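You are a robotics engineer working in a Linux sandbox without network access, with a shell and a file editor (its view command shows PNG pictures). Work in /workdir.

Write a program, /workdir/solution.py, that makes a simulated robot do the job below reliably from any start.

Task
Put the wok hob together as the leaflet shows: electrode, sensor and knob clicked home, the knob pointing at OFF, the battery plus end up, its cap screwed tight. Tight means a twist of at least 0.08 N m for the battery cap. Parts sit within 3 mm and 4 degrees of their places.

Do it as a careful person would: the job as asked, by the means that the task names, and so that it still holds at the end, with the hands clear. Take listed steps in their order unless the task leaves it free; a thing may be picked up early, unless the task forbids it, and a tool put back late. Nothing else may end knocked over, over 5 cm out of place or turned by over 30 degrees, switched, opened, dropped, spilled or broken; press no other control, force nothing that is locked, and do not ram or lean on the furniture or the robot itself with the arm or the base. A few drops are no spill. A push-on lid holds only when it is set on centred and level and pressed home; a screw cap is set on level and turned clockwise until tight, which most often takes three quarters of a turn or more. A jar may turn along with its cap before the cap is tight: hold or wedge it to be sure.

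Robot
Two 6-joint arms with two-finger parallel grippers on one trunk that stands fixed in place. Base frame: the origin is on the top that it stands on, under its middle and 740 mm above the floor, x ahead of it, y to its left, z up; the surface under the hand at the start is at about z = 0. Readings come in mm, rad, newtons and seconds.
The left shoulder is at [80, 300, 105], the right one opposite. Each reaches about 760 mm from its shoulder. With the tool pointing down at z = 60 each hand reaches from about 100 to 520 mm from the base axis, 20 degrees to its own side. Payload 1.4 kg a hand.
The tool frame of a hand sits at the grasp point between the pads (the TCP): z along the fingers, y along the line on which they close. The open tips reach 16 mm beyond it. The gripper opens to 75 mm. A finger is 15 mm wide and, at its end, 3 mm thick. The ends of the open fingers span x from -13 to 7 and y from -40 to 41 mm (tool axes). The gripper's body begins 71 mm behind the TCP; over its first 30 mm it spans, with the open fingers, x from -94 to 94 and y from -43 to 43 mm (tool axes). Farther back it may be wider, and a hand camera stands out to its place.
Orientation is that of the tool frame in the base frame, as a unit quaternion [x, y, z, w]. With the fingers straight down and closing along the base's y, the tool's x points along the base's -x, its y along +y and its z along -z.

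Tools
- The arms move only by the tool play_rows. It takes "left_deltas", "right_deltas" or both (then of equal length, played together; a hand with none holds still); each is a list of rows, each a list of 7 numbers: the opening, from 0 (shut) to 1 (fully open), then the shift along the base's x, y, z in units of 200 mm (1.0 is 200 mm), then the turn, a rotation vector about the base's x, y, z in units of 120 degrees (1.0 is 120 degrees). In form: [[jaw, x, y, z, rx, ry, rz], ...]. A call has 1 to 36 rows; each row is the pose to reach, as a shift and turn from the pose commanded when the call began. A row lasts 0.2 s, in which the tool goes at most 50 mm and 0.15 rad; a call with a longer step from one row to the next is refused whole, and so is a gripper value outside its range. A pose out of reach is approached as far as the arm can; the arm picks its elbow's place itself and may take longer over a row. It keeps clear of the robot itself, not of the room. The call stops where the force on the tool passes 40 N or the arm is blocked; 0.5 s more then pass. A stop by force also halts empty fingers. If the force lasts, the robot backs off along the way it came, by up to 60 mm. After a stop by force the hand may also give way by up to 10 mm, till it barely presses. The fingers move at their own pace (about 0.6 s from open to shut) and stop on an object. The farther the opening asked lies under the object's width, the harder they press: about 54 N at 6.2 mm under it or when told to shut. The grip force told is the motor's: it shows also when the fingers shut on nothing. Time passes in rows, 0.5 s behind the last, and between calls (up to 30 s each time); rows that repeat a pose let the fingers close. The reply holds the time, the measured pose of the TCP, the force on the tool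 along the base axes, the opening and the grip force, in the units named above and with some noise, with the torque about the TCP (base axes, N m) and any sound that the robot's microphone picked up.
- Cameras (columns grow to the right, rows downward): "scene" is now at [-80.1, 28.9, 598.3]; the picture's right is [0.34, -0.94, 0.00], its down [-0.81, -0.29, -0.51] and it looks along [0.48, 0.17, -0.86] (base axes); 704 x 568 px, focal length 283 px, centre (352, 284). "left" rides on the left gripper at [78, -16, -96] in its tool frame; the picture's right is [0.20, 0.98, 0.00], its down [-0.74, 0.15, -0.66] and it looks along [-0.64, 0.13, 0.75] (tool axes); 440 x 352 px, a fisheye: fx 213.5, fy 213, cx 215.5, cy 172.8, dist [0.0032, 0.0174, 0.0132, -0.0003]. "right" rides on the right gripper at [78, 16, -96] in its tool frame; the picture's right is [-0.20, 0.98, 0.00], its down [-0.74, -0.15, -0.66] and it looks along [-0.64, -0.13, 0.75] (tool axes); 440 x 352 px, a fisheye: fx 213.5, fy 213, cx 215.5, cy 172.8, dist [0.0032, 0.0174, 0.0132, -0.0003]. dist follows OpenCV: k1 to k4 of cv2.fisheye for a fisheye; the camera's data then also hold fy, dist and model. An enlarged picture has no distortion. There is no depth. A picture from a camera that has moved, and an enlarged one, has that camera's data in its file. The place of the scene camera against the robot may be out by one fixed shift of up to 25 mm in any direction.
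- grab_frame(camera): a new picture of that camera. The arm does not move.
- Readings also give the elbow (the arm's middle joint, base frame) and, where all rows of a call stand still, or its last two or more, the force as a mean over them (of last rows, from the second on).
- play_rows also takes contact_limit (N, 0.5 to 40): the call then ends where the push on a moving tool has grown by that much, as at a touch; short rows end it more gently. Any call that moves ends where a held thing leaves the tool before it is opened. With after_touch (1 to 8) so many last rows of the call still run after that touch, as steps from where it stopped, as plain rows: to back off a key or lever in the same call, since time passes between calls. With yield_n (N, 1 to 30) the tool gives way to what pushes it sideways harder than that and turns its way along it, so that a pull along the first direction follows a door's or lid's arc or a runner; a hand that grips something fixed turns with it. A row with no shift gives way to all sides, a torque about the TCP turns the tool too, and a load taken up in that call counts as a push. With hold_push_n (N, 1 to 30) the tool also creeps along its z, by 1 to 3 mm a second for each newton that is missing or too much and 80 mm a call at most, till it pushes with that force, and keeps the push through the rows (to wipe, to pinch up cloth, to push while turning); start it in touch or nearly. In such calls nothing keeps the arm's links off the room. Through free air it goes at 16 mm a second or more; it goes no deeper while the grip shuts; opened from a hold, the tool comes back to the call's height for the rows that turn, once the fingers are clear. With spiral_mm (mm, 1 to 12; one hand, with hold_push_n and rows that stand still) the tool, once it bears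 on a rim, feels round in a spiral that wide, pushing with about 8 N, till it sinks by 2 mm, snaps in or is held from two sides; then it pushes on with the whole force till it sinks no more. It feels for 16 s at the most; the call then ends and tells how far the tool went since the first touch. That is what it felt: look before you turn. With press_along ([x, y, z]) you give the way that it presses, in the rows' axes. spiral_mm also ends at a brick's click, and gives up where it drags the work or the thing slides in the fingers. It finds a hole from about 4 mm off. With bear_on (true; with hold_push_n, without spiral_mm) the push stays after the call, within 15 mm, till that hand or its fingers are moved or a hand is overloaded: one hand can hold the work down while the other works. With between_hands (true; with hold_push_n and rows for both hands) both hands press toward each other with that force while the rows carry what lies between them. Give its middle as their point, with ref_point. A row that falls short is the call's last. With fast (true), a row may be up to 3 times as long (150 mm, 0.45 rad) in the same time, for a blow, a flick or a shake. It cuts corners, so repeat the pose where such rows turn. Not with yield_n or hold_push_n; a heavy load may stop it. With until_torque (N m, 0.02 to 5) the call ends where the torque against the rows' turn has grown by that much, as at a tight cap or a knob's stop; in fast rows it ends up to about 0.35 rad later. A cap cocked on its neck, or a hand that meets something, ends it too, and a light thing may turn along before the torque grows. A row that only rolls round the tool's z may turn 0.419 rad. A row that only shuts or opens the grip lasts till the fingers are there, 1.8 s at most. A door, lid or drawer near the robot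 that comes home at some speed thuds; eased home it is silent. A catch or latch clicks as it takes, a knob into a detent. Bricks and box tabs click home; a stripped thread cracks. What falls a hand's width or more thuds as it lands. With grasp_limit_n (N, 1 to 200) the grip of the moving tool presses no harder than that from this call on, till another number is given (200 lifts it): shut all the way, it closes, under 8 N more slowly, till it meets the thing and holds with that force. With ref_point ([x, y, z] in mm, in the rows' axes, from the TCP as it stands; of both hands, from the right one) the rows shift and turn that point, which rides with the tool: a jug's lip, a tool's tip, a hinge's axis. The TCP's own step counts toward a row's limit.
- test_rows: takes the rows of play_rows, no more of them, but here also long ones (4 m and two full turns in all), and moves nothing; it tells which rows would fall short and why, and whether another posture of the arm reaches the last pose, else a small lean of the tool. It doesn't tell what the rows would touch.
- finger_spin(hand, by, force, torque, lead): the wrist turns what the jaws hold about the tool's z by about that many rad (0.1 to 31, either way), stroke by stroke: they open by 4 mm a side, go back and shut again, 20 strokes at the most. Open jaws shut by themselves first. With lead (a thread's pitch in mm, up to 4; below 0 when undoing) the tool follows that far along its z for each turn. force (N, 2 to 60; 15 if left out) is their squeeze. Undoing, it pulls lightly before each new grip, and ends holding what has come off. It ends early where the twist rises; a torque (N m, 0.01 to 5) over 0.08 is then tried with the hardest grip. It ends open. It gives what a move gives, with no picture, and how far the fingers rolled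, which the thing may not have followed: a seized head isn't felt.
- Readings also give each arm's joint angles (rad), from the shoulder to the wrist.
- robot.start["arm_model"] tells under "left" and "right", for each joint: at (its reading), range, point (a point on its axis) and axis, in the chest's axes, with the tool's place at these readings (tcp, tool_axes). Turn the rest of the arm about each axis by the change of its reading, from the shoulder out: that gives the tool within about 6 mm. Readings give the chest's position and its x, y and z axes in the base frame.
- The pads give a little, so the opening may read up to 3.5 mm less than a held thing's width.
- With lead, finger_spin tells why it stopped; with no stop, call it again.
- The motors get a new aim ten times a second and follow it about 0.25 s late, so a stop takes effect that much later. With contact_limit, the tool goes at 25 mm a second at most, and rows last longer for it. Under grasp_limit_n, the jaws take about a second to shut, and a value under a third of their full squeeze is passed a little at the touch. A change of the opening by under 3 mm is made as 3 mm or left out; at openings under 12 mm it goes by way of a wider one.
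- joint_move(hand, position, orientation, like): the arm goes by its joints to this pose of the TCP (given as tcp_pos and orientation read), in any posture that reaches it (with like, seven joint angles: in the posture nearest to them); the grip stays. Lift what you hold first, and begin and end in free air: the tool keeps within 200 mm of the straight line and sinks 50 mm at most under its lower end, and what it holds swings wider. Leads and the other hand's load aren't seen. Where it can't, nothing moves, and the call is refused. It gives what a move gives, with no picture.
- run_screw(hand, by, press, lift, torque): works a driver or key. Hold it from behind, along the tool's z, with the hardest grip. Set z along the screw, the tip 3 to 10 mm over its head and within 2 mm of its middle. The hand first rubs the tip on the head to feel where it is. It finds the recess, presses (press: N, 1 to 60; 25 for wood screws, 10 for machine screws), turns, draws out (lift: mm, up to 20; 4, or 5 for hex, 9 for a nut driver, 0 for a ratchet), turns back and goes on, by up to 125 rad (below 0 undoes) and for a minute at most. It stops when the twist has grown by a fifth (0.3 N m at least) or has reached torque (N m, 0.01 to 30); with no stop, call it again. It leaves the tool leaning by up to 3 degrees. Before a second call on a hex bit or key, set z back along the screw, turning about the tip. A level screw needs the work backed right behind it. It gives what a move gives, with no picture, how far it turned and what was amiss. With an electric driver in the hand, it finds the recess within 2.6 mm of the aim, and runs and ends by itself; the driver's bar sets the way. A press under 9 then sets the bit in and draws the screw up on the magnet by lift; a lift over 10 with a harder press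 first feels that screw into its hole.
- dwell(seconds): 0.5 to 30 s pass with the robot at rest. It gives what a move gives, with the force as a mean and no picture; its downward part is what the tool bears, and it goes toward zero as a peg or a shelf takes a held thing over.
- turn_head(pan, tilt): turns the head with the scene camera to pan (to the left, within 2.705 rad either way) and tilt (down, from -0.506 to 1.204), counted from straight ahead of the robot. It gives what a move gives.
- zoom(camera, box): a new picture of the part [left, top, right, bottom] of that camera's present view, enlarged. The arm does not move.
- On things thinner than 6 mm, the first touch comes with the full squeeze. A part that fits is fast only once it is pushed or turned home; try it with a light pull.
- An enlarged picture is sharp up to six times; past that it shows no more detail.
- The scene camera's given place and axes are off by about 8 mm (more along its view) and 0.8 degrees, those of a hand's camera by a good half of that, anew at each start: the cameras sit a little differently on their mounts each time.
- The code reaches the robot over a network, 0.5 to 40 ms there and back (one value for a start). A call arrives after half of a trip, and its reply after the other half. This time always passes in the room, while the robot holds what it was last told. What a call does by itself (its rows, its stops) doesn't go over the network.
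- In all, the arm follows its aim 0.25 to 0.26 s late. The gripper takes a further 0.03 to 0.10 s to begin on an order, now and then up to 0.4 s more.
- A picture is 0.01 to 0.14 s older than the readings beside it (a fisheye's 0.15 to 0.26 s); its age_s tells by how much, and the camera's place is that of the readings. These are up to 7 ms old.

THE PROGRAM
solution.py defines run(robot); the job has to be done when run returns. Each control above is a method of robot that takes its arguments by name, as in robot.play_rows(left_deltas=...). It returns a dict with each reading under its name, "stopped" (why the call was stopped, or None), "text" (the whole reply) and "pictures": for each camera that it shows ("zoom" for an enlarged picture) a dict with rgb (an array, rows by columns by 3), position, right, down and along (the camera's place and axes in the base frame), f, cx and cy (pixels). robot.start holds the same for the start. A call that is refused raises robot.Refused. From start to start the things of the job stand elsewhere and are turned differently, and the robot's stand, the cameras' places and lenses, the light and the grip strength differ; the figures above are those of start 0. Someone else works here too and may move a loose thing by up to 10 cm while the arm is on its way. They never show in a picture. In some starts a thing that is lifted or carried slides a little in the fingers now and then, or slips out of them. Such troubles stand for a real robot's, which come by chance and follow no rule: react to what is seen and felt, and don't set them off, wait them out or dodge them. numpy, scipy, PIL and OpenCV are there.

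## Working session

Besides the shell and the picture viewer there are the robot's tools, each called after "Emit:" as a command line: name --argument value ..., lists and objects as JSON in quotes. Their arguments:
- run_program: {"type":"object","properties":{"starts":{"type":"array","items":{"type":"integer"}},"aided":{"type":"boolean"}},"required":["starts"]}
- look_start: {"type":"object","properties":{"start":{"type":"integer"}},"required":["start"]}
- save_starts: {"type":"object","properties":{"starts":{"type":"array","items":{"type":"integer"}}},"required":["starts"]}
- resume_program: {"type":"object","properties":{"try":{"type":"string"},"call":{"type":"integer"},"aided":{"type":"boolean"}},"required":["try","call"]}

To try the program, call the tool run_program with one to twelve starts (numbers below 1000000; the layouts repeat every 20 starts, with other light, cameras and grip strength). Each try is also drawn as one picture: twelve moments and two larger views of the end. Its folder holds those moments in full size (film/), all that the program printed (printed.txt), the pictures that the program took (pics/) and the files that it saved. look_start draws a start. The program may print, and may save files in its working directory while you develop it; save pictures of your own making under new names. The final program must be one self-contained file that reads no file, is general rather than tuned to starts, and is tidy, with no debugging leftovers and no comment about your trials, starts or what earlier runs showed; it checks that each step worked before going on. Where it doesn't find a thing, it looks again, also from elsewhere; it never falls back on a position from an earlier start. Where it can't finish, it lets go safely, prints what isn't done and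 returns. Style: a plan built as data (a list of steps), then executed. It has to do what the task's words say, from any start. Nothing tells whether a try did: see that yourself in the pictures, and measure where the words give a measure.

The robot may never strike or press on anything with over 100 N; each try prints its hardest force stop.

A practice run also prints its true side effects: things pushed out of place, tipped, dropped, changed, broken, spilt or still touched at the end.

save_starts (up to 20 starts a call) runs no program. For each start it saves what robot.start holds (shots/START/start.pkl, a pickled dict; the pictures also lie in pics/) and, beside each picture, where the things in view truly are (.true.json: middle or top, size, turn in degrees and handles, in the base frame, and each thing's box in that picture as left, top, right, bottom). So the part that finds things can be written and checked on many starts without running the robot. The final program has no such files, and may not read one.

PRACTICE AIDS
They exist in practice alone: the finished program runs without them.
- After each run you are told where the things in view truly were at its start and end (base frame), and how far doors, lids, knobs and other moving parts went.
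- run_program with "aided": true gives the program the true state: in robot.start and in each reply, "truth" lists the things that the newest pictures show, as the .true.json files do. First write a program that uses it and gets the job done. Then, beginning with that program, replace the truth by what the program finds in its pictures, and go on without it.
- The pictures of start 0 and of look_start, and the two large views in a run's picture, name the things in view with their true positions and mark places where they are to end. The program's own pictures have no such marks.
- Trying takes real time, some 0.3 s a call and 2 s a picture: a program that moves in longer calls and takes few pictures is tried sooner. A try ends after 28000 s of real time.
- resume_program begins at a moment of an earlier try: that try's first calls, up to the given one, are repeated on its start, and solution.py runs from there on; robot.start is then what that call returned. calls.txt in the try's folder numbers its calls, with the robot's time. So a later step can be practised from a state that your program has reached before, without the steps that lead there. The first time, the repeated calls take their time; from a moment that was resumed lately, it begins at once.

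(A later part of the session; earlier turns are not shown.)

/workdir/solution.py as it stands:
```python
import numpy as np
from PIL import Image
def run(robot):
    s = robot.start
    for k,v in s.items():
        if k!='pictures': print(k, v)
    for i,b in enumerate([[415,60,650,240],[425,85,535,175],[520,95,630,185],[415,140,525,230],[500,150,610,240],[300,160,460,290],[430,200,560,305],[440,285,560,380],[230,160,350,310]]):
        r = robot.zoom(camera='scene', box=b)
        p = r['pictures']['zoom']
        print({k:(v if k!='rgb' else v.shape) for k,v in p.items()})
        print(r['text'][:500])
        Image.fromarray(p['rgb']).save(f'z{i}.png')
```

View /workdir/runs/001_start0/z0.png

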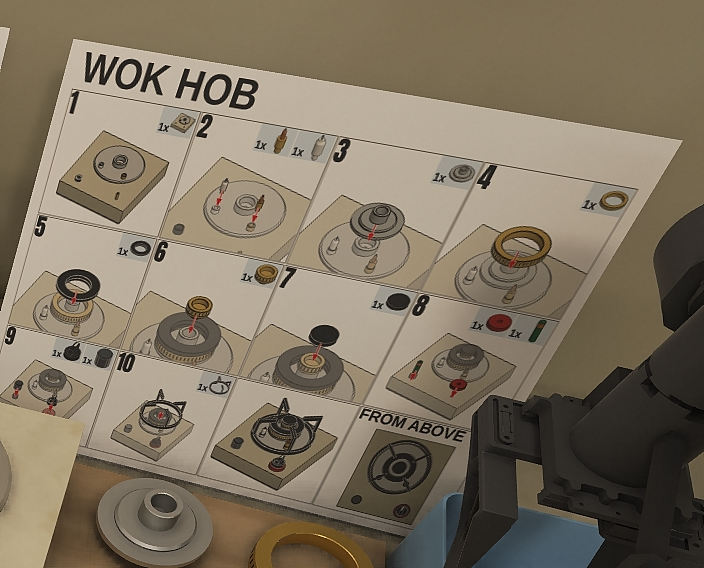

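View /workdir/runs/001_start0/z1.png

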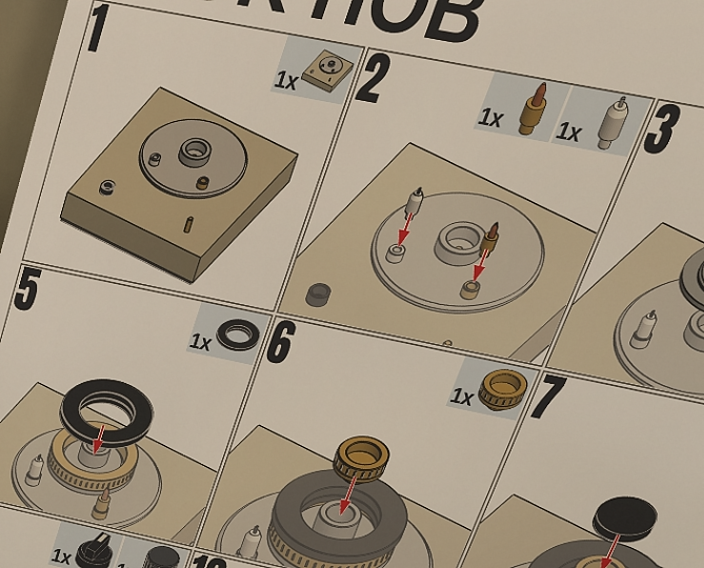

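View /workdir/runs/001_start0/z2.png

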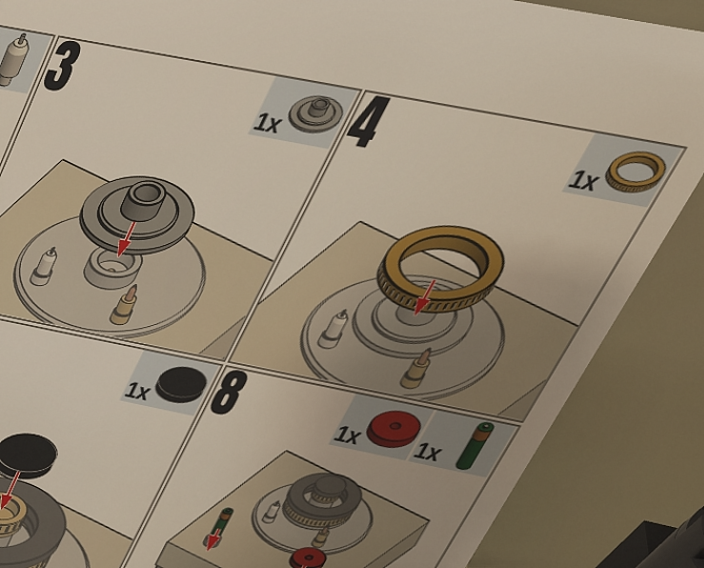

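View /workdir/runs/001_start0/z3.png

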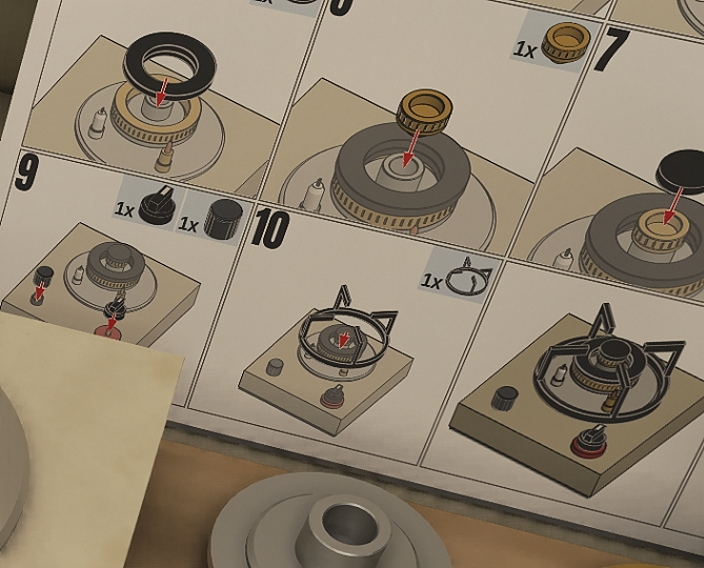

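View /workdir/runs/001_start0/z4.png

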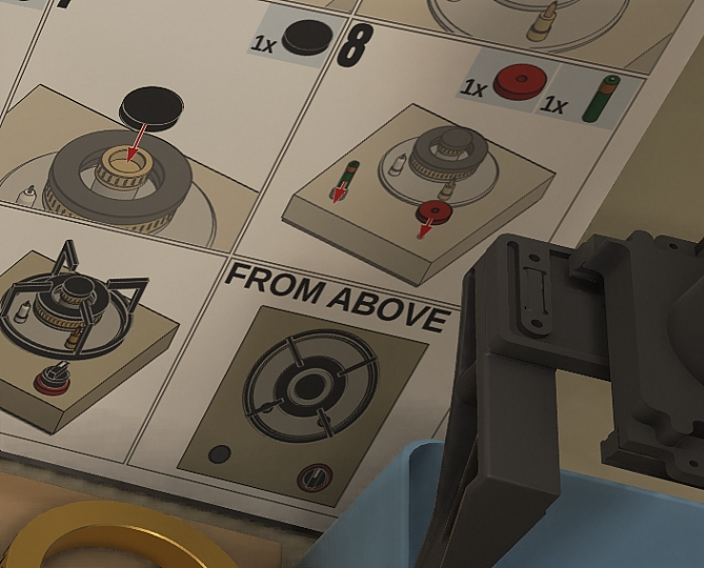

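View /workdir/runs/001_start0/z5.png

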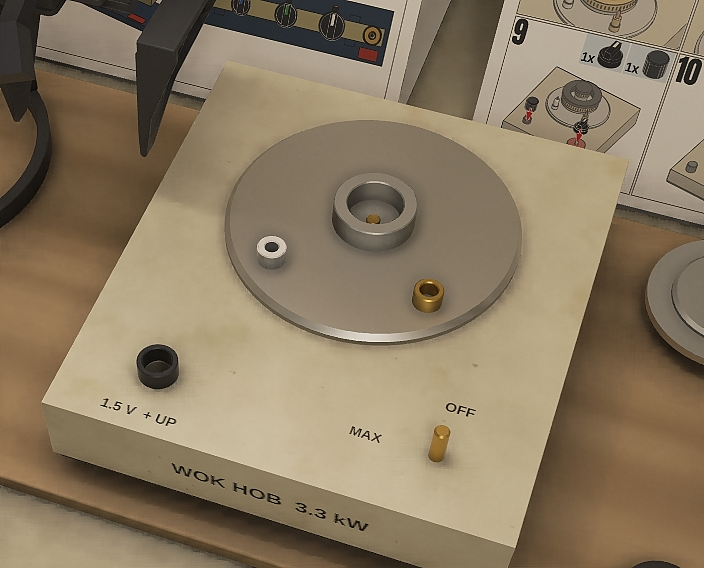

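View /workdir/runs/001_start0/z6.png

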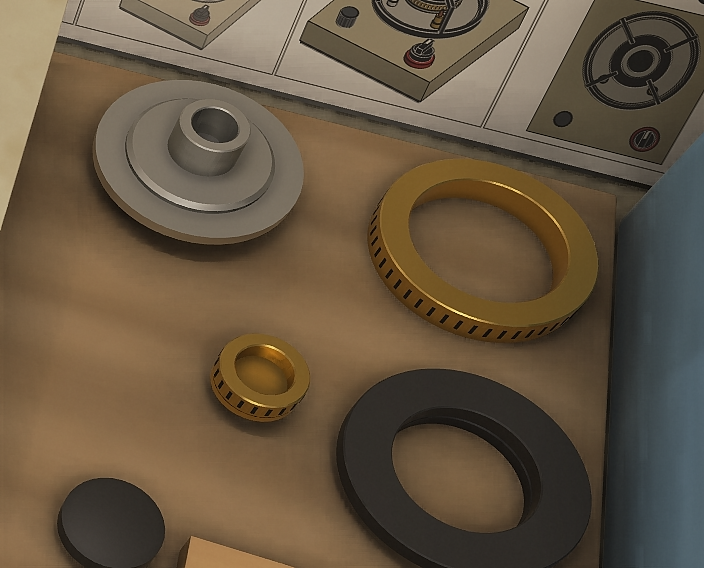

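View /workdir/runs/001_start0/z7.png

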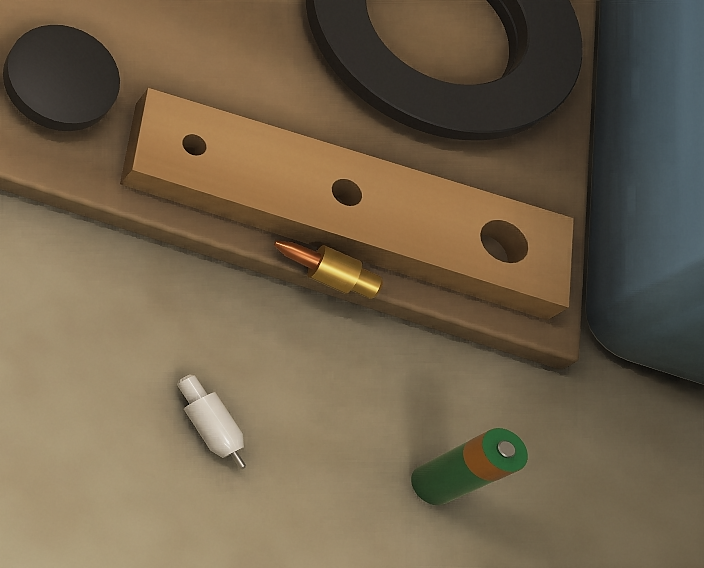

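View /workdir/runs/001_start0/film.png

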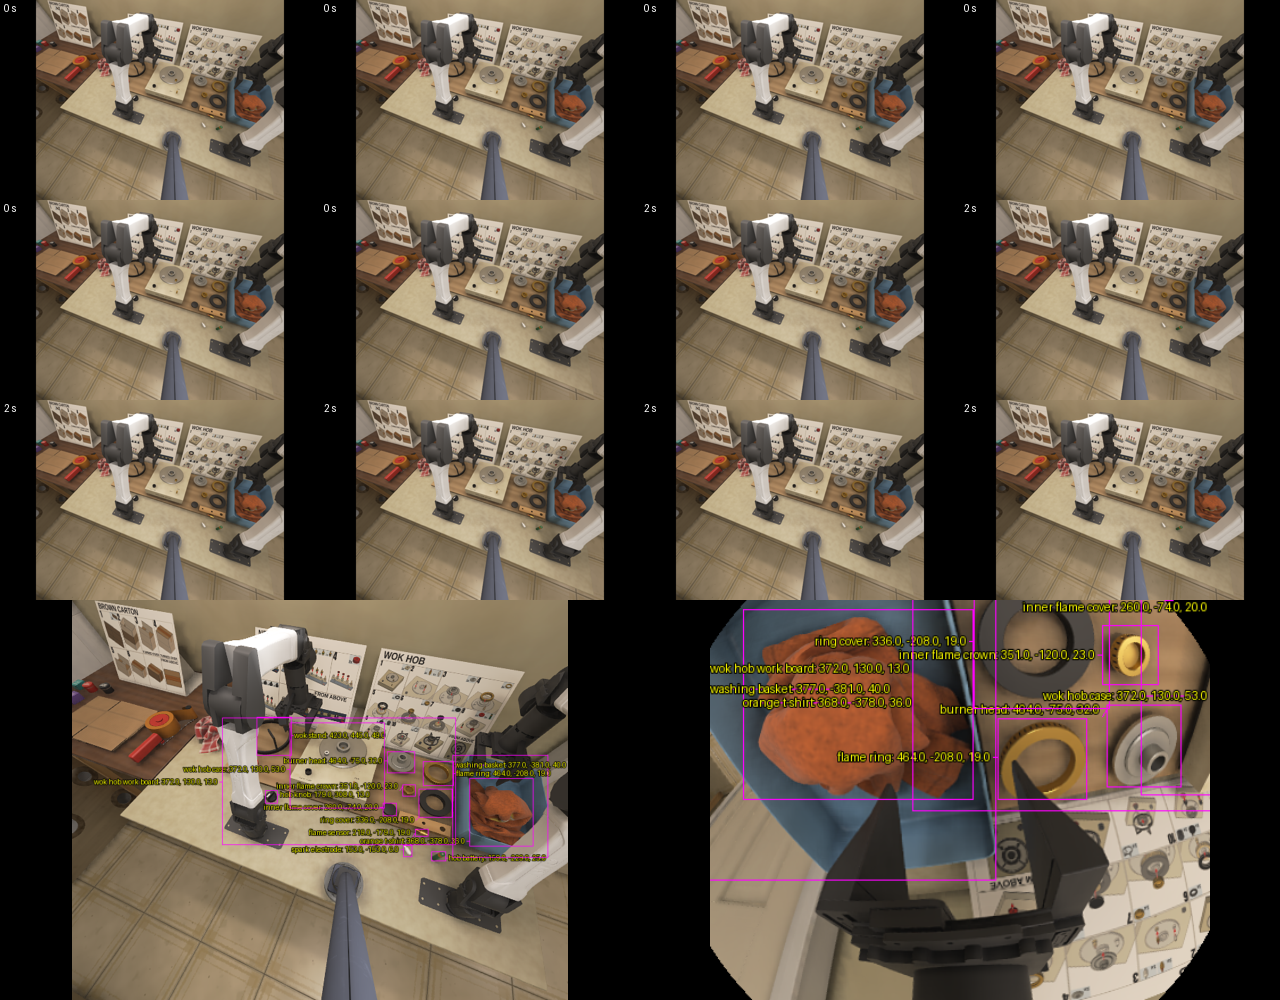

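```bash
cd /workdir; cat > lay.py <<'EOF'
import json,pickle,glob
import numpy as np
names=['wok hob case','wok hob work board','burner head','flame ring','ring cover','inner flame crown','inner flame cover','wok stand','knob collar','hob battery','spark electrode','flame sensor','hob knob','battery cap']
T={}
for s in range(20):
    d={}
    for f in glob.glob(f'shots/{s}/pics/*.true.json'):
        for t in json.load(open(f))['things']: d[t['name']]=t
    T[s]=d
if __name__=='__main__':
  for n in names:
    print(n)
    print('; '.join(f"{s}:{[int(x) for x in T[s][n]['centre']]} {T[s][n]['yaw']:.0f} t{T[s][n]['tilt']}".replace(', ',',') for s in range(20) if n in T[s]))
    print(set(tuple(T[s][n]['size']) for s in range(20) if n in T[s]))
  for s in range(20):
    st=pickle.load(open(f'shots/{s}/start.pkl','rb'))
    print(s,[ (k,[int(x) for x in v['centre']]) for k,v in T[s].items() if k not in names], st['head pan, tilt'], st['left_tcp_pos'])
EOF
python3 lay.py
python3 -c "
from PIL import Image
for k in range(2):
  W=Image.new('RGB',(1600,1140))
  for i in range(12):
    s=i+12*k
    if s<20: W.paste(Image.open(f'shots/{s}/pics/000_scene.png').crop((200,50,600,430)),((i%4)*400,(i//4)*380))
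  W.save(f'pics/all{k}.png')
"
```

```text
wok hob case
0:[372,130,53] -90 t0; 1:[372,130,53] -90 t0; 2:[372,80,53] -90 t0; 3:[372,130,53] -90 t0; 4:[372,130,53] -90 t0; 5:[372,130,53] -90 t0; 6:[372,130,53] -90 t0; 8:[372,130,53] -90 t0; 10:[372,30,53] -90 t0; 11:[372,230,53] -90 t0; 12:[372,230,53] -90 t0; 13:[372,130,53] -90 t0; 14:[372,130,53] -90 t0; 16:[372,130,53] -90 t0; 17:[372,30,53] -90 t0; 18:[372,130,53] -90 t0; 19:[372,30,53] -90 t0
{(250.0, 276.0, 82.0)}
wok hob work board
0:[372,130,13] -90 t0; 1:[372,130,13] -90 t0; 3:[372,130,13] -90 t0; 4:[372,130,13] -90 t0; 5:[372,130,13] -90 t0; 6:[372,130,13] -90 t0; 8:[372,130,13] -90 t0; 11:[372,230,13] -90 t0; 12:[372,230,13] -90 t0; 13:[372,130,13] -90 t0; 14:[372,130,13] -90 t0; 16:[372,130,13] -90 t0; 18:[372,130,13] -90 t0
{(800.0, 310.0, 26.0)}
burner head
0:[464,-75,32] -90 t0; 1:[464,-75,32] -90 t0; 2:[464,-125,32] -90 t0; 3:[464,-75,32] -90 t0; 4:[464,-75,32] -90 t0; 5:[456,-65,32] -169 t0; 6:[464,-75,32] -90 t0; 7:[464,-175,32] -90 t0; 8:[464,-75,32] -90 t0; 9:[455,-174,32] -168 t0; 10:[464,-175,32] -90 t0; 11:[464,25,32] -90 t0; 12:[464,25,32] -90 t0; 13:[464,-75,32] -90 t0; 14:[457,-89,32] -2 t0; 15:[464,-225,32] -90 t0; 16:[464,-75,32] -90 t0; 17:[464,-175,32] -90 t0; 18:[464,-75,32] -90 t0; 19:[451,-170,32] -180 t0
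{(96.0, 96.0, 40.0)}
flame ring
0:[464,-208,19] -90 t0; 1:[464,-208,19] -90 t0; 2:[464,-258,19] -90 t0; 3:[464,-208,19] -90 t0; 4:[464,-208,19] -90 t0; 5:[464,-208,19] -90 t0; 6:[464,-208,19] -90 t0; 7:[464,-308,19] -90 t0; 8:[464,-208,19] -90 t0; 9:[464,-308,19] -90 t0; 10:[464,-308,19] -90 t0; 11:[464,-108,19] -90 t0; 12:[464,-108,19] -90 t0; 13:[464,-208,19] -90 t0; 14:[464,-208,19] -90 t0; 15:[464,-358,19] -90 t0; 16:[464,-208,19] -90 t0; 17:[464,-308,19] -90 t0; 18:[464,-208,19] -90 t0; 19:[464,-308,19] -90 t0
{(96.0, 96.0, 14.0)}
ring cover
0:[336,-208,19] -90 t0; 1:[336,-208,19] -90 t0; 2:[336,-258,19] -90 t0; 3:[336,-208,19] -90 t0; 4:[336,-208,19] -90 t0; 5:[337,-188,19] -86 t0; 6:[336,-208,19] -90 t0; 7:[336,-308,19] -90 t0; 8:[336,-208,19] -90 t0; 9:[336,-308,19] -90 t0; 10:[321,-286,19] -6 t0; 11:[323,-92,19] -18 t0; 12:[336,-108,19] -90 t0; 13:[336,-208,19] -90 t0; 14:[336,-208,19] -90 t0; 15:[336,-358,19] -90 t0; 16:[336,-208,19] -90 t0; 17:[336,-308,19] -90 t0; 18:[336,-208,19] -90 t0; 19:[336,-308,19] -90 t0
{(100.0, 100.0, 14.0)}
inner flame crown
0:[351,-120,23] -73 t0; 1:[340,-117,23] 85 t0; 2:[363,-160,23] 21 t0; 3:[338,-104,23] 32 t0; 4:[361,-67,23] -78 t0; 5:[362,-89,23] -95 t0; 6:[337,-72,23] 93 t0; 7:[374,-181,23] -157 t0; 8:[170,-20,11] 143 t0; 9:[341,-215,23] -149 t0; 10:[204,-127,12] -180 t5; 11:[371,21,23] 141 t0; 12:[348,1,23] -94 t0; 13:[369,-40,23] 75 t0; 14:[323,-44,23] -50 t0; 15:[187,-177,11] 70 t0; 16:[384,-70,23] -179 t0; 17:[368,-164,23] -161 t0; 18:[305,-114,23] 149 t0; 19:[352,-170,23] -90 t0
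{(38.0, 38.0, 22.0)}
inner flame cover
0:[260,-74,20] 169 t0; 1:[189,-202,8] -135 t0; 2:[151,-257,8] 7 t0; 3:[255,-58,20] 57 t0; 4:[277,-86,20] -111 t0; 5:[195,-221,8] -5 t0; 6:[166,-89,8] 84 t0; 7:[184,-324,8] -162 t0; 8:[239,-77,20] -169 t0; 9:[176,-318,8] -84 t0; 10:[167,-335,8] -3 t0; 11:[158,-62,8] 108 t0; 12:[227,58,20] 147 t0; 13:[257,-67,20] -162 t0; 14:[173,-43,8] -159 t0; 15:[161,-264,8] -31 t0; 16:[149,-67,8] 77 t0; 17:[234,-137,20] -8 t0; 18:[154,-257,8] 27 t0; 19:[184,-305,8] -9 t0
{(42.0, 42.0, 16.0)}
wok stand
0:[423,445,49] 96 t0; 1:[420,385,49] -90 t0; 2:[418,444,49] -180 t0; 3:[422,364,49] -2 t0; 4:[420,385,49] -90 t0; 5:[410,406,49] 14 t0; 6:[420,385,49] -90 t0; 7:[420,285,49] -90 t0; 8:[420,385,49] -90 t0; 9:[420,285,49] -90 t0; 10:[420,285,49] -90 t0; 11:[420,485,49] -90 t0; 12:[420,485,49] -90 t0; 13:[408,401,49] -179 t0; 14:[420,385,49] -90 t0; 15:[433,282,49] -94 t0; 16:[420,456,49] -90 t0; 17:[420,285,49] -90 t0; 18:[420,385,49] -90 t0; 19:[420,285,49] -90 t0
{(186.0, 186.0, 74.0)}
knob collar
0:[280,437,17] -179 t0; 1:[263,412,17] 40 t0; 2:[262,340,17] -90 t0; 3:[265,419,17] 47 t0; 4:[342,539,13] -131 t22; 5:[262,390,17] -90 t0; 6:[262,390,17] -90 t0; 7:[275,296,17] 156 t0; 8:[370,528,17] -176 t0; 9:[349,425,17] 40 t0; 10:[280,316,17] -17 t0; 11:[317,635,14] 33 t27; 12:[382,622,17] -16 t0; 13:[262,390,17] -90 t0; 14:[262,390,17] -90 t0; 15:[280,255,17] 120 t0; 16:[262,390,17] -90 t0; 17:[276,302,17] -81 t0; 18:[262,390,17] -90 t0; 19:[262,290,17] -90 t0
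{(48.0, 46.0, 9.0)}
hob battery
0:[159,-229,25] -93 t0; 1:[163,-264,25] 12 t0; 2:[247,-285,37] -90 t0; 3:[207,-232,25] -142 t0; 4:[176,-262,25] 139 t0; 5:[247,-235,37] -90 t0; 6:[165,-269,25] -116 t0; 7:[247,-335,37] -90 t0; 8:[170,-255,25] -124 t0; 9:[247,-335,37] -90 t0; 10:[247,-335,37] -90 t0; 11:[175,-148,25] -69 t0; 12:[176,-138,25] -159 t0; 13:[188,-274,25] 158 t0; 14:[170,-239,25] -67 t0; 16:[150,-255,25] 104 t0; 17:[195,-375,25] 68 t0; 18:[209,-236,25] -65 t0
{(14.0, 14.0, 50.0)}
spark electrode
0:[153,-153,6] 134 t90; 1:[158,-74,6] 154 t90; 2:[279,-178,18] -180 t90; 3:[198,-96,6] -170 t90; 4:[184,-114,6] -117 t90; 5:[267,-54,18] 131 t90; 6:[233,-84,18] -126 t90; 7:[192,-204,6] -171 t90; 8:[283,-73,18] 179 t90; 9:[166,-158,6] -136 t90; 10:[278,-159,18] -116 t90; 11:[206,58,6] 159 t90; 12:[155,-41,6] -159 t90; 13:[206,-130,6] -24 t90; 14:[164,-137,6] 109 t90; 15:[278,-269,18] -178 t90; 16:[203,-71,6] -173 t90; 17:[173,-235,6] -167 t90; 18:[205,-99,6] -19 t90; 19:[231,-194,18] 97 t90
{(12.0, 12.0, 35.0)}
flame sensor
0:[219,-179,19] -96 t90; 1:[172,-147,7] 170 t90; 2:[220,-196,18] -175 t90; 3:[153,-180,7] 142 t90; 4:[222,-150,18] 5 t90; 5:[201,-174,6] 177 t90; 6:[185,-220,7] -156 t90; 7:[247,-280,36] -90 t0; 8:[217,-171,18] -25 t90; 9:[152,-237,7] 128 t90; 10:[183,-234,7] -166 t90; 11:[203,-115,10] -164 t72; 12:[158,-87,7] 58 t90; 13:[182,-191,7] -61 t90; 14:[247,-180,36] -90 t0; 15:[201,-331,7] 62 t90; 16:[205,-205,6] -159 t90; 17:[159,-286,7] -40 t90; 18:[153,-157,7] -68 t90; 19:[160,-222,7] 161 t90
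{(13.0, 13.0, 37.0)}
hob knob
0:[179,308,13] 77 t0; 1:[185,272,13] 61 t0; 2:[220,270,25] 2 t0; 3:[285,304,25] 175 t0; 4:[162,293,13] 20 t0; 5:[186,258,13] -63 t0; 6:[181,286,13] -39 t0; 7:[156,208,13] -19 t0; 8:[218,295,25] -42 t0; 9:[155,179,13] 139 t0; 10:[204,187,20] -88 t28; 12:[206,446,21] -94 t32; 13:[186,274,13] 53 t0; 14:[186,258,13] 98 t0; 15:[163,184,13] 14 t0; 16:[219,318,25] -155 t0; 17:[157,156,13] 66 t0; 18:[158,235,13] 45 t0; 19:[262,210,25] -65 t0
{(38.0, 38.0, 27.0)}
battery cap
0:[200,431,13] 116 t0; 1:[251,501,25] 83 t0; 2:[199,384,13] 165 t0; 3:[250,501,25] -126 t0; 4:[177,433,13] -96 t0; 5:[196,507,13] 47 t0; 6:[254,560,15] 173 t87; 7:[232,372,25] -169 t0; 8:[198,447,13] -27 t0; 9:[243,318,25] 151 t0; 10:[252,458,13] -50 t0; 11:[197,529,13] -67 t0; 12:[172,597,13] -35 t0; 13:[197,440,13] -167 t0; 15:[224,340,25] -103 t0; 18:[196,473,13] 45 t0; 19:[182,336,13] 168 t0
{(30.0, 30.0, 25.0)}
0 [('orange t-shirt', [368, -378, 36]), ('washing basket', [377, -381, 40])] [0.347, 1.04] [392.3, 296.5, 118.0]
1 [('orange t-shirt', [368, -378, 36]), ('washing basket', [377, -381, 40])] [0.215, 1.047] [397.2, 296.5, 117.0]
2 [('orange t-shirt', [368, -428, 36]), ('washing basket', [377, -431, 40]), ('gas rail leaflet', [641, 315, 133])] [0.147, 1.129] [396.7, 296.4, 112.4]
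3 [('orange t-shirt', [368, -378, 36]), ('washing basket', [377, -381, 40])] [0.337, 1.019] [397.7, 296.8, 118.2]
4 [('orange t-shirt', [368, -378, 36]), ('washing basket', [377, -381, 40])] [0.218, 0.895] [397.0, 296.6, 116.5]
5 [('orange t-shirt', [368, -378, 36]), ('washing basket', [377, -381, 40])] [0.232, 0.958] [398.3, 296.4, 123.6]
6 [('orange t-shirt', [368, -378, 36]), ('washing basket', [377, -381, 40])] [0.278, 1.042] [396.2, 296.5, 116.3]
7 [('orange t-shirt', [368, -478, 36]), ('washing basket', [377, -481, 40]), ('gas rail leaflet', [641, 265, 133]), ('wok hob leaflet', [646, -214, 133])] [0.126, 1.056] [397.0, 296.5, 117.1]
8 [('orange t-shirt', [368, -378, 36]), ('washing basket', [377, -381, 40])] [0.079, 0.913] [395.3, 299.2, 117.1]
9 [('orange t-shirt', [368, -478, 36]), ('washing basket', [377, -481, 40]), ('gas rail leaflet', [641, 265, 133]), ('wok hob leaflet', [645, -197, 133])] [-0.03, 0.834] [398.3, 296.4, 110.6]
10 [('orange t-shirt', [368, -478, 36]), ('washing basket', [377, -481, 40]), ('gas rail leaflet', [641, 265, 133])] [0.079, 0.984] [396.9, 297.0, 117.1]
11 [('orange t-shirt', [368, -278, 36]), ('washing basket', [377, -281, 40]), ('gas rail leaflet', [641, 465, 133])] [0.332, 0.906] [398.2, 296.3, 118.4]
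12 [('orange t-shirt', [368, -278, 36]), ('washing basket', [377, -281, 40])] [0.387, 0.979] [397.1, 296.8, 111.7]
13 [('orange t-shirt', [368, -378, 36]), ('washing basket', [377, -381, 40])] [0.094, 0.997] [398.3, 296.8, 112.2]
14 [('orange t-shirt', [368, -378, 36]), ('washing basket', [377, -381, 40]), ('gas rail leaflet', [641, 365, 133])] [0.155, 0.979] [395.6, 296.7, 116.8]
15 [('wok hob leaflet', [641, -255, 133]), ('checked tea towel', [405, 520, 21]), ('orange t-shirt', [368, -528, 36]), ('gas rail leaflet', [641, 215, 133]), ('washing basket', [377, -531, 40])] [-0.037, 0.997] [393.5, 296.3, 126.1]
16 [('orange t-shirt', [368, -378, 36]), ('washing basket', [377, -381, 40]), ('gas rail leaflet', [641, 365, 133])] [0.192, 1.019] [395.8, 296.6, 115.8]
17 [('orange t-shirt', [368, -478, 36]), ('washing basket', [377, -481, 40]), ('gas rail leaflet', [641, 265, 133]), ('wok hob leaflet', [651, -191, 133])] [-0.068, 1.052] [396.0, 296.8, 116.9]
18 [('orange t-shirt', [368, -378, 36]), ('washing basket', [377, -381, 40])] [0.185, 1.042] [396.9, 296.4, 117.0]
19 [('orange t-shirt', [368, -478, 36]), ('washing basket', [377, -481, 40]), ('gas rail leaflet', [641, 265, 133]), ('wok hob leaflet', [649, -237, 133])] [-0.056, 0.986] [398.0, 296.6, 118.0]
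```

View /workdir/pics/all0.png

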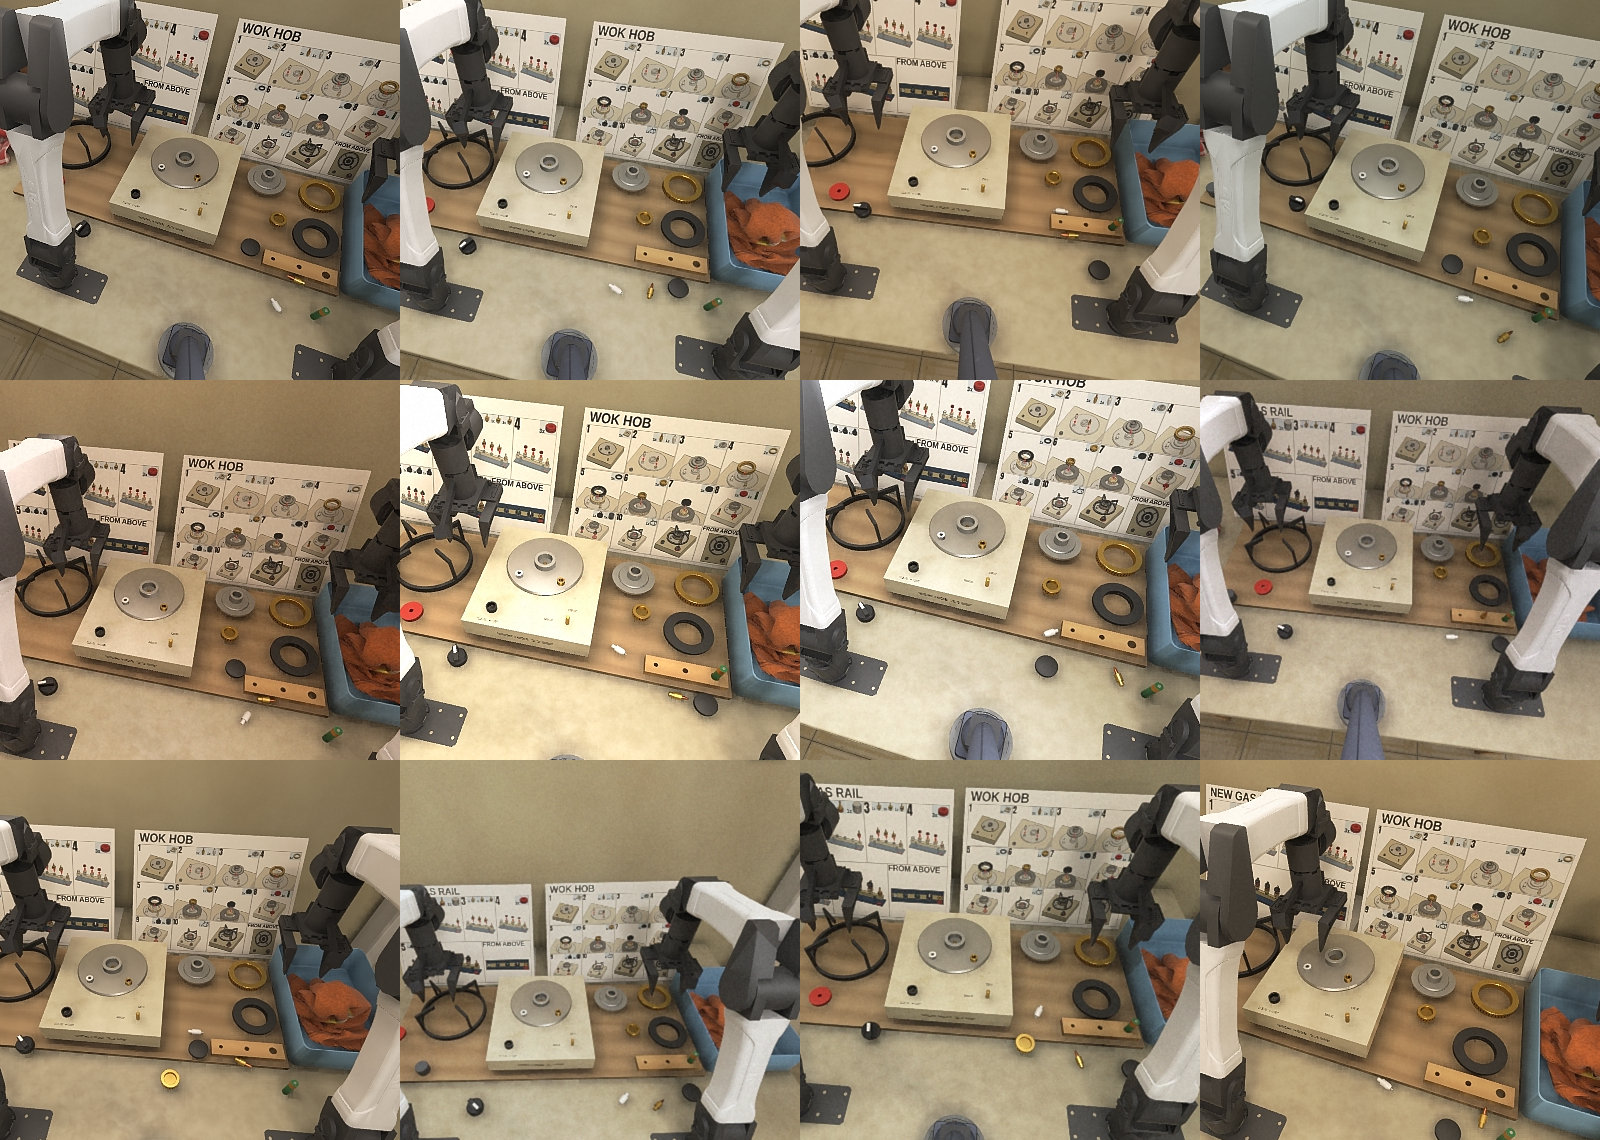

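```bash
mkdir -p /workdir/dev && cd /workdir/dev && cat > kin0.py <<'EOF'
import time, pickle
import numpy as np
from scipy.spatial.transform import Rotation as Rot
from PIL import Image
def rotv(v): return Rot.from_rotvec(v).as_matrix()
def logr(R): return Rot.from_matrix(R).as_rotvec()
def pose(R=np.eye(3), p=(0,0,0)):
    T=np.eye(4); T[:3,:3]=R; T[:3,3]=p; return T
JI=[0,1,3,4,5,6]
DOWN=np.diag([-1.,1,-1])
def Rz(a): return rotv([0,0,np.radians(a)])
def Ry(a): return rotv([0,np.radians(a),0])
def Rx(a): return rotv([np.radians(a),0,0])
class Kin:
    def __init__(s, start, hand):
        m=start['arm_model'][hand]; c=np.array(start['chest position'])
        s.q0=np.array(m['at'])[JI]; s.lim=np.array(m['range'])[JI]
        s.pt=np.array(m['point'])[JI]+c; s.ax=np.array(m['axis'])[JI]; s.ax/=np.linalg.norm(s.ax,axis=1)[:,None]
        s.T0=pose(Rot.from_matrix(np.array(m['tool_axes']).T).as_matrix(), np.array(m['tcp'])+c)
    def fk(s,q,jac=False):
        T=np.eye(4); P=[];A=[]
        for i in range(6):
            P.append(T[:3,:3]@s.pt[i]+T[:3,3]); A.append(T[:3,:3]@s.ax[i])
            R=rotv(s.ax[i]*(q[i]-s.q0[i])); T=T@pose(R,s.pt[i]-R@s.pt[i])
        T=T@s.T0
        if not jac: return T
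        P=np.array(P);A=np.array(A)
        return T,np.vstack([np.cross(A,T[:3,3]-P).T,A.T])
    def ik(s,T,q):
        q=np.array(q,float)
        for _ in range(100):
            F,J=s.fk(q,True); e=np.r_[T[:3,3]-F[:3,3],200*logr(T[:3,:3]@F[:3,:3].T)]; J[3:]*=200
            d=np.linalg.solve(J.T@J+4*np.eye(6),J.T@e); d*=min(1,0.3/max(1e-9,abs(d).max()))
            q=np.clip(q+d,s.lim[:,0],s.lim[:,1])
            if np.linalg.norm(e)<1e-3: break
        return q,np.linalg.norm(e)
class Bot:
    def __init__(s,robot):
        s.r=robot; s.last=robot.start; s.log=[]; s.pics=[]
        s.kin={h:Kin(robot.start,h) for h in('left','right')}
        s.cmd={h:s.read(h) for h in s.kin}; s.jaw={h:1. for h in s.kin}
        s.start={k:v for k,v in robot.start.items() if k!='pictures'}
    def read(s,h): return pose(Rot.from_quat(s.last[h+'_orientation']).as_matrix(), s.last[h+'_tcp_pos'])
    def q(s,h): return np.array(s.last[h+'_joint angles'])[JI]
    def play(s,h,Ts,tag='',**kw):
        for i in range(0,len(Ts),36):
            C=s.cmd[h]
            rows=[[s.jaw[h],*((T[:3,3]-C[:3,3])/200),*(logr(T[:3,:3]@C[:3,:3].T)/np.radians(120))] for T in Ts[i:i+36]]
            t=time.time()
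            s.last=s.r.play_rows(**{h+'_deltas':[[float(x) for x in r] for r in rows]},**kw)
            s.cmd[h]=Ts[i:i+36][-1]
            s.log.append(dict(hand=h,tag=tag,cmd=s.cmd[h],n=len(rows),wall=time.time()-t,**{k:v for k,v in s.last.items() if k!='pictures'}))
        return s.last
    def line(s,h,T,step=30,astep=.12,hold=1,**kw):
        C=s.cmd[h]; d=T[:3,3]-C[:3,3]; w=logr(T[:3,:3]@C[:3,:3].T)
        n=int(max(1,np.ceil(np.linalg.norm(d)/step),np.ceil(np.linalg.norm(w)/astep)))
        return s.play(h,[pose(rotv(w*k/n)@C[:3,:3],C[:3,3]+d*k/n) for k in list(range(1,n+1))+[n]*hold],**kw)
    def joint(s,h,q1,hold=1,step=.06,**kw):
        K=s.kin[h]; q0,_=K.ik(s.cmd[h],s.q(h))
        n=int(max(1,np.ceil(np.abs(q1-q0).sum()/step/1.3),np.ceil(np.abs(q1-q0).max()/step)))
        return s.play(h,[K.fk(q0+(q1-q0)*k/n) for k in list(range(1,n+1))+[n]*hold],**kw)
    def goto(s,h,T,**kw):
        q,e=s.kin[h].ik(T,s.q(h))
        if e>1: print('ik',h,T[:3,3],e)
        return s.joint(h,q,**kw)
    def pic(s,cam,box=None,tag=''):
        t=time.time()
        r=s.r.grab_frame(camera=cam) if box is None else s.r.zoom(camera=cam,box=[float(b) for b in box])
        p=dict(r['pictures'][cam if box is None else 'zoom']); p.update(cam=cam,box=box,tag=tag,wall=time.time()-t,truth=r.get('truth'),state={k:v for k,v in s.last.items() if k not in('pictures','truth','arm_model')})
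        s.pics.append(p); return p
    def save(s): pickle.dump(dict(log=s.log,pics=s.pics,start=s.start),open('log.pkl','wb'))
EOF
cat > e1.py <<'EOF'
def run(robot):
    b=Bot(robot)
    try:
        r=b.line('left',pose(Ry(-20)@DOWN,[380,300,220]))
        print(r.keys(), type(r['pictures']), list(r['pictures'].keys())); print(r['text'])
        b.line('right',pose(Ry(-20)@DOWN,[380,-300,220]))
        r=robot.turn_head(pan=0.,tilt=1.0); print(r['text'][-200:], list(r['pictures'].keys()))
        b.goto('left',pose(Rz(50)@Ry(-20)@DOWN,[250,520,220]))
        b.pic('scene')
        for a in (0,90,-90):
            b.goto('right',pose(Rz(65)@Ry(-80)@DOWN@Rz(a),[240,60,300]))
            b.pic('scene',[250,130,560,380],tag=f'g{a}')
        b.pic('right'); b.pic('right',[110,90,330,266])
        b.jaw['right']=0; b.line('right',b.cmd['right'],hold=3)
        b.pic('scene',[250,130,560,380]); b.pic('right'); b.pic('right',[180,130,253,189])
    finally: b.save()
EOF
cat kin0.py e1.py > ../solution.py
```

```text
(no output)
```

Emit:
run_program --starts '[0]' --aided true

```text
start 0: the program ran to its end; ended at 39 s after 19 calls; force stops 0; side effects: none; picture: runs/003_start0/film.png
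truly, at the start (base frame, mm): burner head middle [464.0, -75.0, 32.0], turned -90.0 degrees; flame ring middle [464.0, -208.0, 19.0], turned -90.0 degrees; ring cover middle [336.0, -208.0, 19.0], turned -90.0 degrees; inner flame crown middle [351.0, -120.0, 23.0], turned -73.0 degrees; inner flame cover middle [260.0, -74.0, 20.0], turned 169.0 degrees; wok stand middle [423.0, 445.0, 49.0], turned 96.0 degrees; knob collar middle [280.0, 437.0, 17.0], turned -179.0 degrees; hob battery middle [159.0, -229.0, 25.0], turned -93.0 degrees; spark electrode middle [153.0, -153.0, 6.0], turned 134.0 degrees; flame sensor middle [219.0, -179.0, 19.0], turned -96.0 degrees; hob knob middle [179.0, 308.0, 13.0], turned 77.0 degrees; battery cap middle [200.0, 431.0, 13.0], turned 116.0 degrees; orange t-shirt middle [368.0, -378.0, 36.0], its own corners (two of the hem, then the upper outer ends) [[372.0, -457.0, 5.0], [364.0, -385.0, 5.0], [466.0, -329.0, 5.0], [291.0, -433.0, 5.0]], the middle of its top edge [391.0, -294.0, 9.0], 21% lying open; washing basket middle [377.0, -381.0, 40.0], turned 0.0 degrees; wok hob case middle [372.0, 130.0, 53.0], turned -90.0 degrees; wok hob work board middle [372.0, 130.0, 13.0], turned -90.0 degrees
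truly, at the end (base frame, mm): burner head middle [464.0, -75.0, 32.0], turned -90.0 degrees; ring cover middle [336.0, -208.0, 19.0], turned -90.0 degrees; inner flame cover middle [260.0, -74.0, 20.0], turned 169.0 degrees; wok stand middle [423.0, 445.0, 49.0], turned 96.0 degrees; knob collar middle [280.0, 437.0, 17.0], turned -179.0 degrees; hob battery middle [159.0, -229.0, 25.0], turned -93.0 degrees; spark electrode middle [153.0, -153.0, 6.0], turned 134.0 degrees; flame sensor middle [219.0, -179.0, 19.0], turned -96.0 degrees; hob knob middle [179.0, 308.0, 13.0], turned 77.0 degrees; battery cap middle [200.0, 431.0, 13.0], turned 116.0 degrees; checked tea towel middle [405.0, 670.0, 21.0], its own corners [[261.0, 670.0, 1.0], [417.0, 606.0, 1.0], [503.0, 734.0, 1.0], [368.0, 713.0, 4.0]], 22% lying open; wok hob case middle [372.0, 130.0, 53.0], turned -90.0 degrees; wok hob work board middle [372.0, 130.0, 13.0], turned -90.0 degrees; red tape gun middle [288.0, 865.0, 29.0], turned 0.0 degrees; gas rail leaflet middle [641.0, 365.0, 133.0], turned -90.0 degrees
dict_keys(['stopped', 'text', 'time', 'left_tcp_pos', 'left_orientation', 'left_force', 'left_ft_torque', 'left_opening', 'left_grasp_force', 'left_joint angles', 'left_elbow', 'right_tcp_pos', 'right_orientation', 'right_force', 'right_ft_torque', 'right_opening', 'right_grasp_force', 'right_joint angles', 'right_elbow', "left joints allow a turn about the tool's z of", 'chest position', 'chest axes', 'head pan, tilt', 'truth', 'pictures']) <class 'dict'> []
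time: 1.6
left_tcp_pos: [381.4, 299.1, 216.6]
left_orientation: [0.0, 0.986, 0.0, 0.169]
left_force: [-3.3, 0.2, -3.4]
left_ft_torque: [-0.08, -0.02, -0.01]
left_opening: 75.0
left_grasp_force: 0.1
left_joint angles: [0.003, 0.105, 0.0, 1.34, 1.356, 1.573, 0.002]
left_elbow: [107.0, 300.0, 368.0]
right_tcp_pos: [396.2, -296.4, 122.2]
right_orientation: [0.0, 1.0, 0.003, -0.013]
right_force: [0.4, 0.1, 0.2]
right_ft_torque: [0.01, -0.01, 0.02]
right_opening: 75.0
right_grasp_force: 0.2
right_joint angles: [0.007, 0.45, 0.0, 1.286, 1.431, 1.566, 0.007]
right_elbow: [195.1, -299.0, 343.0]
left joints allow a turn about the tool's z of: [2.094, -2.094]
chest position: [0.0, -0.0, 104.9]
chest axes: [[1.0, 0.0, 0.0], [0.0, 1.0, 0.0], [0.0, 0.0, 1.0]]
head pan, tilt: [0.347, 1.04]
 0.094, 0.0, 1.34, 1.36, 1.573, 0.007]
right_elbow: [105.1, -300.1, 368.0]
chest position: [0.0, -0.0, 104.9]
chest axes: [[1.0, 0.0, 0.0], [0.0, 1.0, 0.0], [0.0, 0.0, 1.0]]
head pan, tilt: [0.0, 1.0] []
```

```bash
cd /workdir/dev; cat > a1.py <<'EOF'
from kin0 import *
import glob
np.set_printoptions(precision=4,suppress=True,linewidth=200)
L=pickle.load(open(sorted(glob.glob('../runs/*/log.pkl'))[-1],'rb'))
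K={h:Kin(L['start'],h) for h in('left','right')}
for l in L['log']:
    h=l['hand']; q=np.array(l[h+'_joint angles'])[JI]; F=K[h].fk(q); qc,_=K[h].ik(l['cmd'],q)
    print(h,l['n'],round(l['wall'],2),l['time'],l['stopped'],(F[:3,3]-l[h+'_tcp_pos']).round(1),(l[h+'_tcp_pos']-l['cmd'][:3,3]).round(1),q-qc,l[h+'_force'])
for p in L['pics']: print(p['cam'],p['rgb'].shape,round(p['wall'],2),p['f'],p['cx'],p['cy'],p['along'])
EOF
python3 a1.py; ls ../runs/002*/pics
```

```text
left 5 1.07 1.6 None [ 0.6  0.2 -0. ] [ 1.4 -0.9 -3.4] [ 0.003   0.011   0.0008 -0.0035  0.0022  0.0019] [-3.3, 0.2, -3.4]
right 5 1.02 3.1 None [-0.  -0.2  0.5] [-0.2  1.6 -0.8] [0.0049 0.0002 0.001  0.0004 0.0022 0.0048] [-3.5, 0.3, -4.0]
left 16 2.25 8.1 None [0.1 0.  0.2] [ 1.9  0.5 -0.8] [ 0.0076  0.0029  0.0003 -0.0058  0.007   0.0028] [1.7, 0.3, 0.3]
right 36 4.84 15.8 None [ 0.1 -0.1 -0.3] [ 2.1 -1.2 -0.3] [-0.0059  0.0062 -0.0081  0.0095  0.0018  0.0038] [1.1, -0.1, -0.7]
right 12 2.0 18.7 None [ 0.2  0.  -0.2] [ 1.1 -0.6 -2.5] [-0.0029  0.0035 -0.0011  0.0081  0.002   0.0027] [0.6, 2.8, 3.2]
right 30 3.97 25.3 None [ 0.3  0.2 -0.7] [0.5 1.1 1.2] [ 0.0009  0.0071 -0.0135  0.0126  0.001  -0.0089] [-0.5, 0.4, 1.4]
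right 36 4.85 33.0 None [-0.1  0.   0.3] [ 0.9 -0.5 -2. ] [-0.005   0.0007  0.0021  0.0015 -0.0059  0.0028] [0.4, 0.0, -1.8]
right 17 2.81 36.9 None [-0.1  0.2 -0.2] [-0.5  0.2 -0.2] [ 0.0021  0.0008 -0.0002  0.0005  0.0009  0.0017] [0.6, -0.4, 0.3]
right 4 1.15 38.7 None [-0.3  0.3 -0.4] [-0.3  0.1 -0.1] [ 0.0021  0.0008 -0.0002  0.0005  0.0009  0.0037] [1.2, -1.2, -0.9]
scene (568, 704, 3) 0.82 282.6 352.0 284.0 [ 0.5408 -0.0002 -0.8411]
scene (568, 704, 3) 0.74 641.7 231.6 349.9 [ 0.5408 -0.0002 -0.8411]
scene (568, 704, 3) 0.65 641.7 231.6 349.9 [ 0.5408 -0.0002 -0.8411]
scene (568, 704, 3) 0.54 641.7 231.6 349.9 [ 0.5408 -0.0002 -0.8411]
right (352, 440, 3) 1.15 213.5 215.5 172.8 [-0.2587  0.966   0.0007]
right (440, 440, 3) 0.53 362.7 209.0 208.1 [-0.2587  0.966   0.0007]
scene (568, 704, 3) 0.73 641.7 231.6 349.9 [ 0.5408 -0.0002 -0.8411]
right (352, 440, 3) 0.46 213.5 215.5 172.8 [-0.2583  0.9661  0.0012]
right (440, 440, 3) 0.53 1257.3 213.9 300.5 [-0.2583  0.9661  0.0012]ls: cannot access '../runs/002*/pics': No such file or directory
```

```bash
cd /workdir/dev; cat > mont.py <<'EOF'
import sys,pickle,glob
import numpy as np, cv2
from PIL import Image
def mont(ims,out='/workdir/pics/m.png',cols=3,size=None):
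    if size: ims=[cv2.resize(i,(size,int(size*i.shape[0]/i.shape[1])),interpolation=cv2.INTER_AREA) for i in ims]
    w=max(i.shape[1] for i in ims); h=max(i.shape[0] for i in ims); cols=min(cols,len(ims))
    W=Image.new('RGB',(w*cols,h*((len(ims)+cols-1)//cols)))
    for k,i in enumerate(ims): W.paste(Image.fromarray(i),(k%cols*w,k//cols*h))
    W.save(out)
def last(k=-1): return pickle.load(open(sorted(glob.glob('/workdir/runs/*/log.pkl'))[k],'rb'))
EOF
python3 -c "
from mont import *
P=last()['pics']; mont([P[i]['rgb'] for i in (1,2,3,6)],cols=2); mont([P[i]['rgb'] for i in (4,5,7,8)],'/workdir/pics/m2.png',cols=4)"
```

```text
(no output)
```

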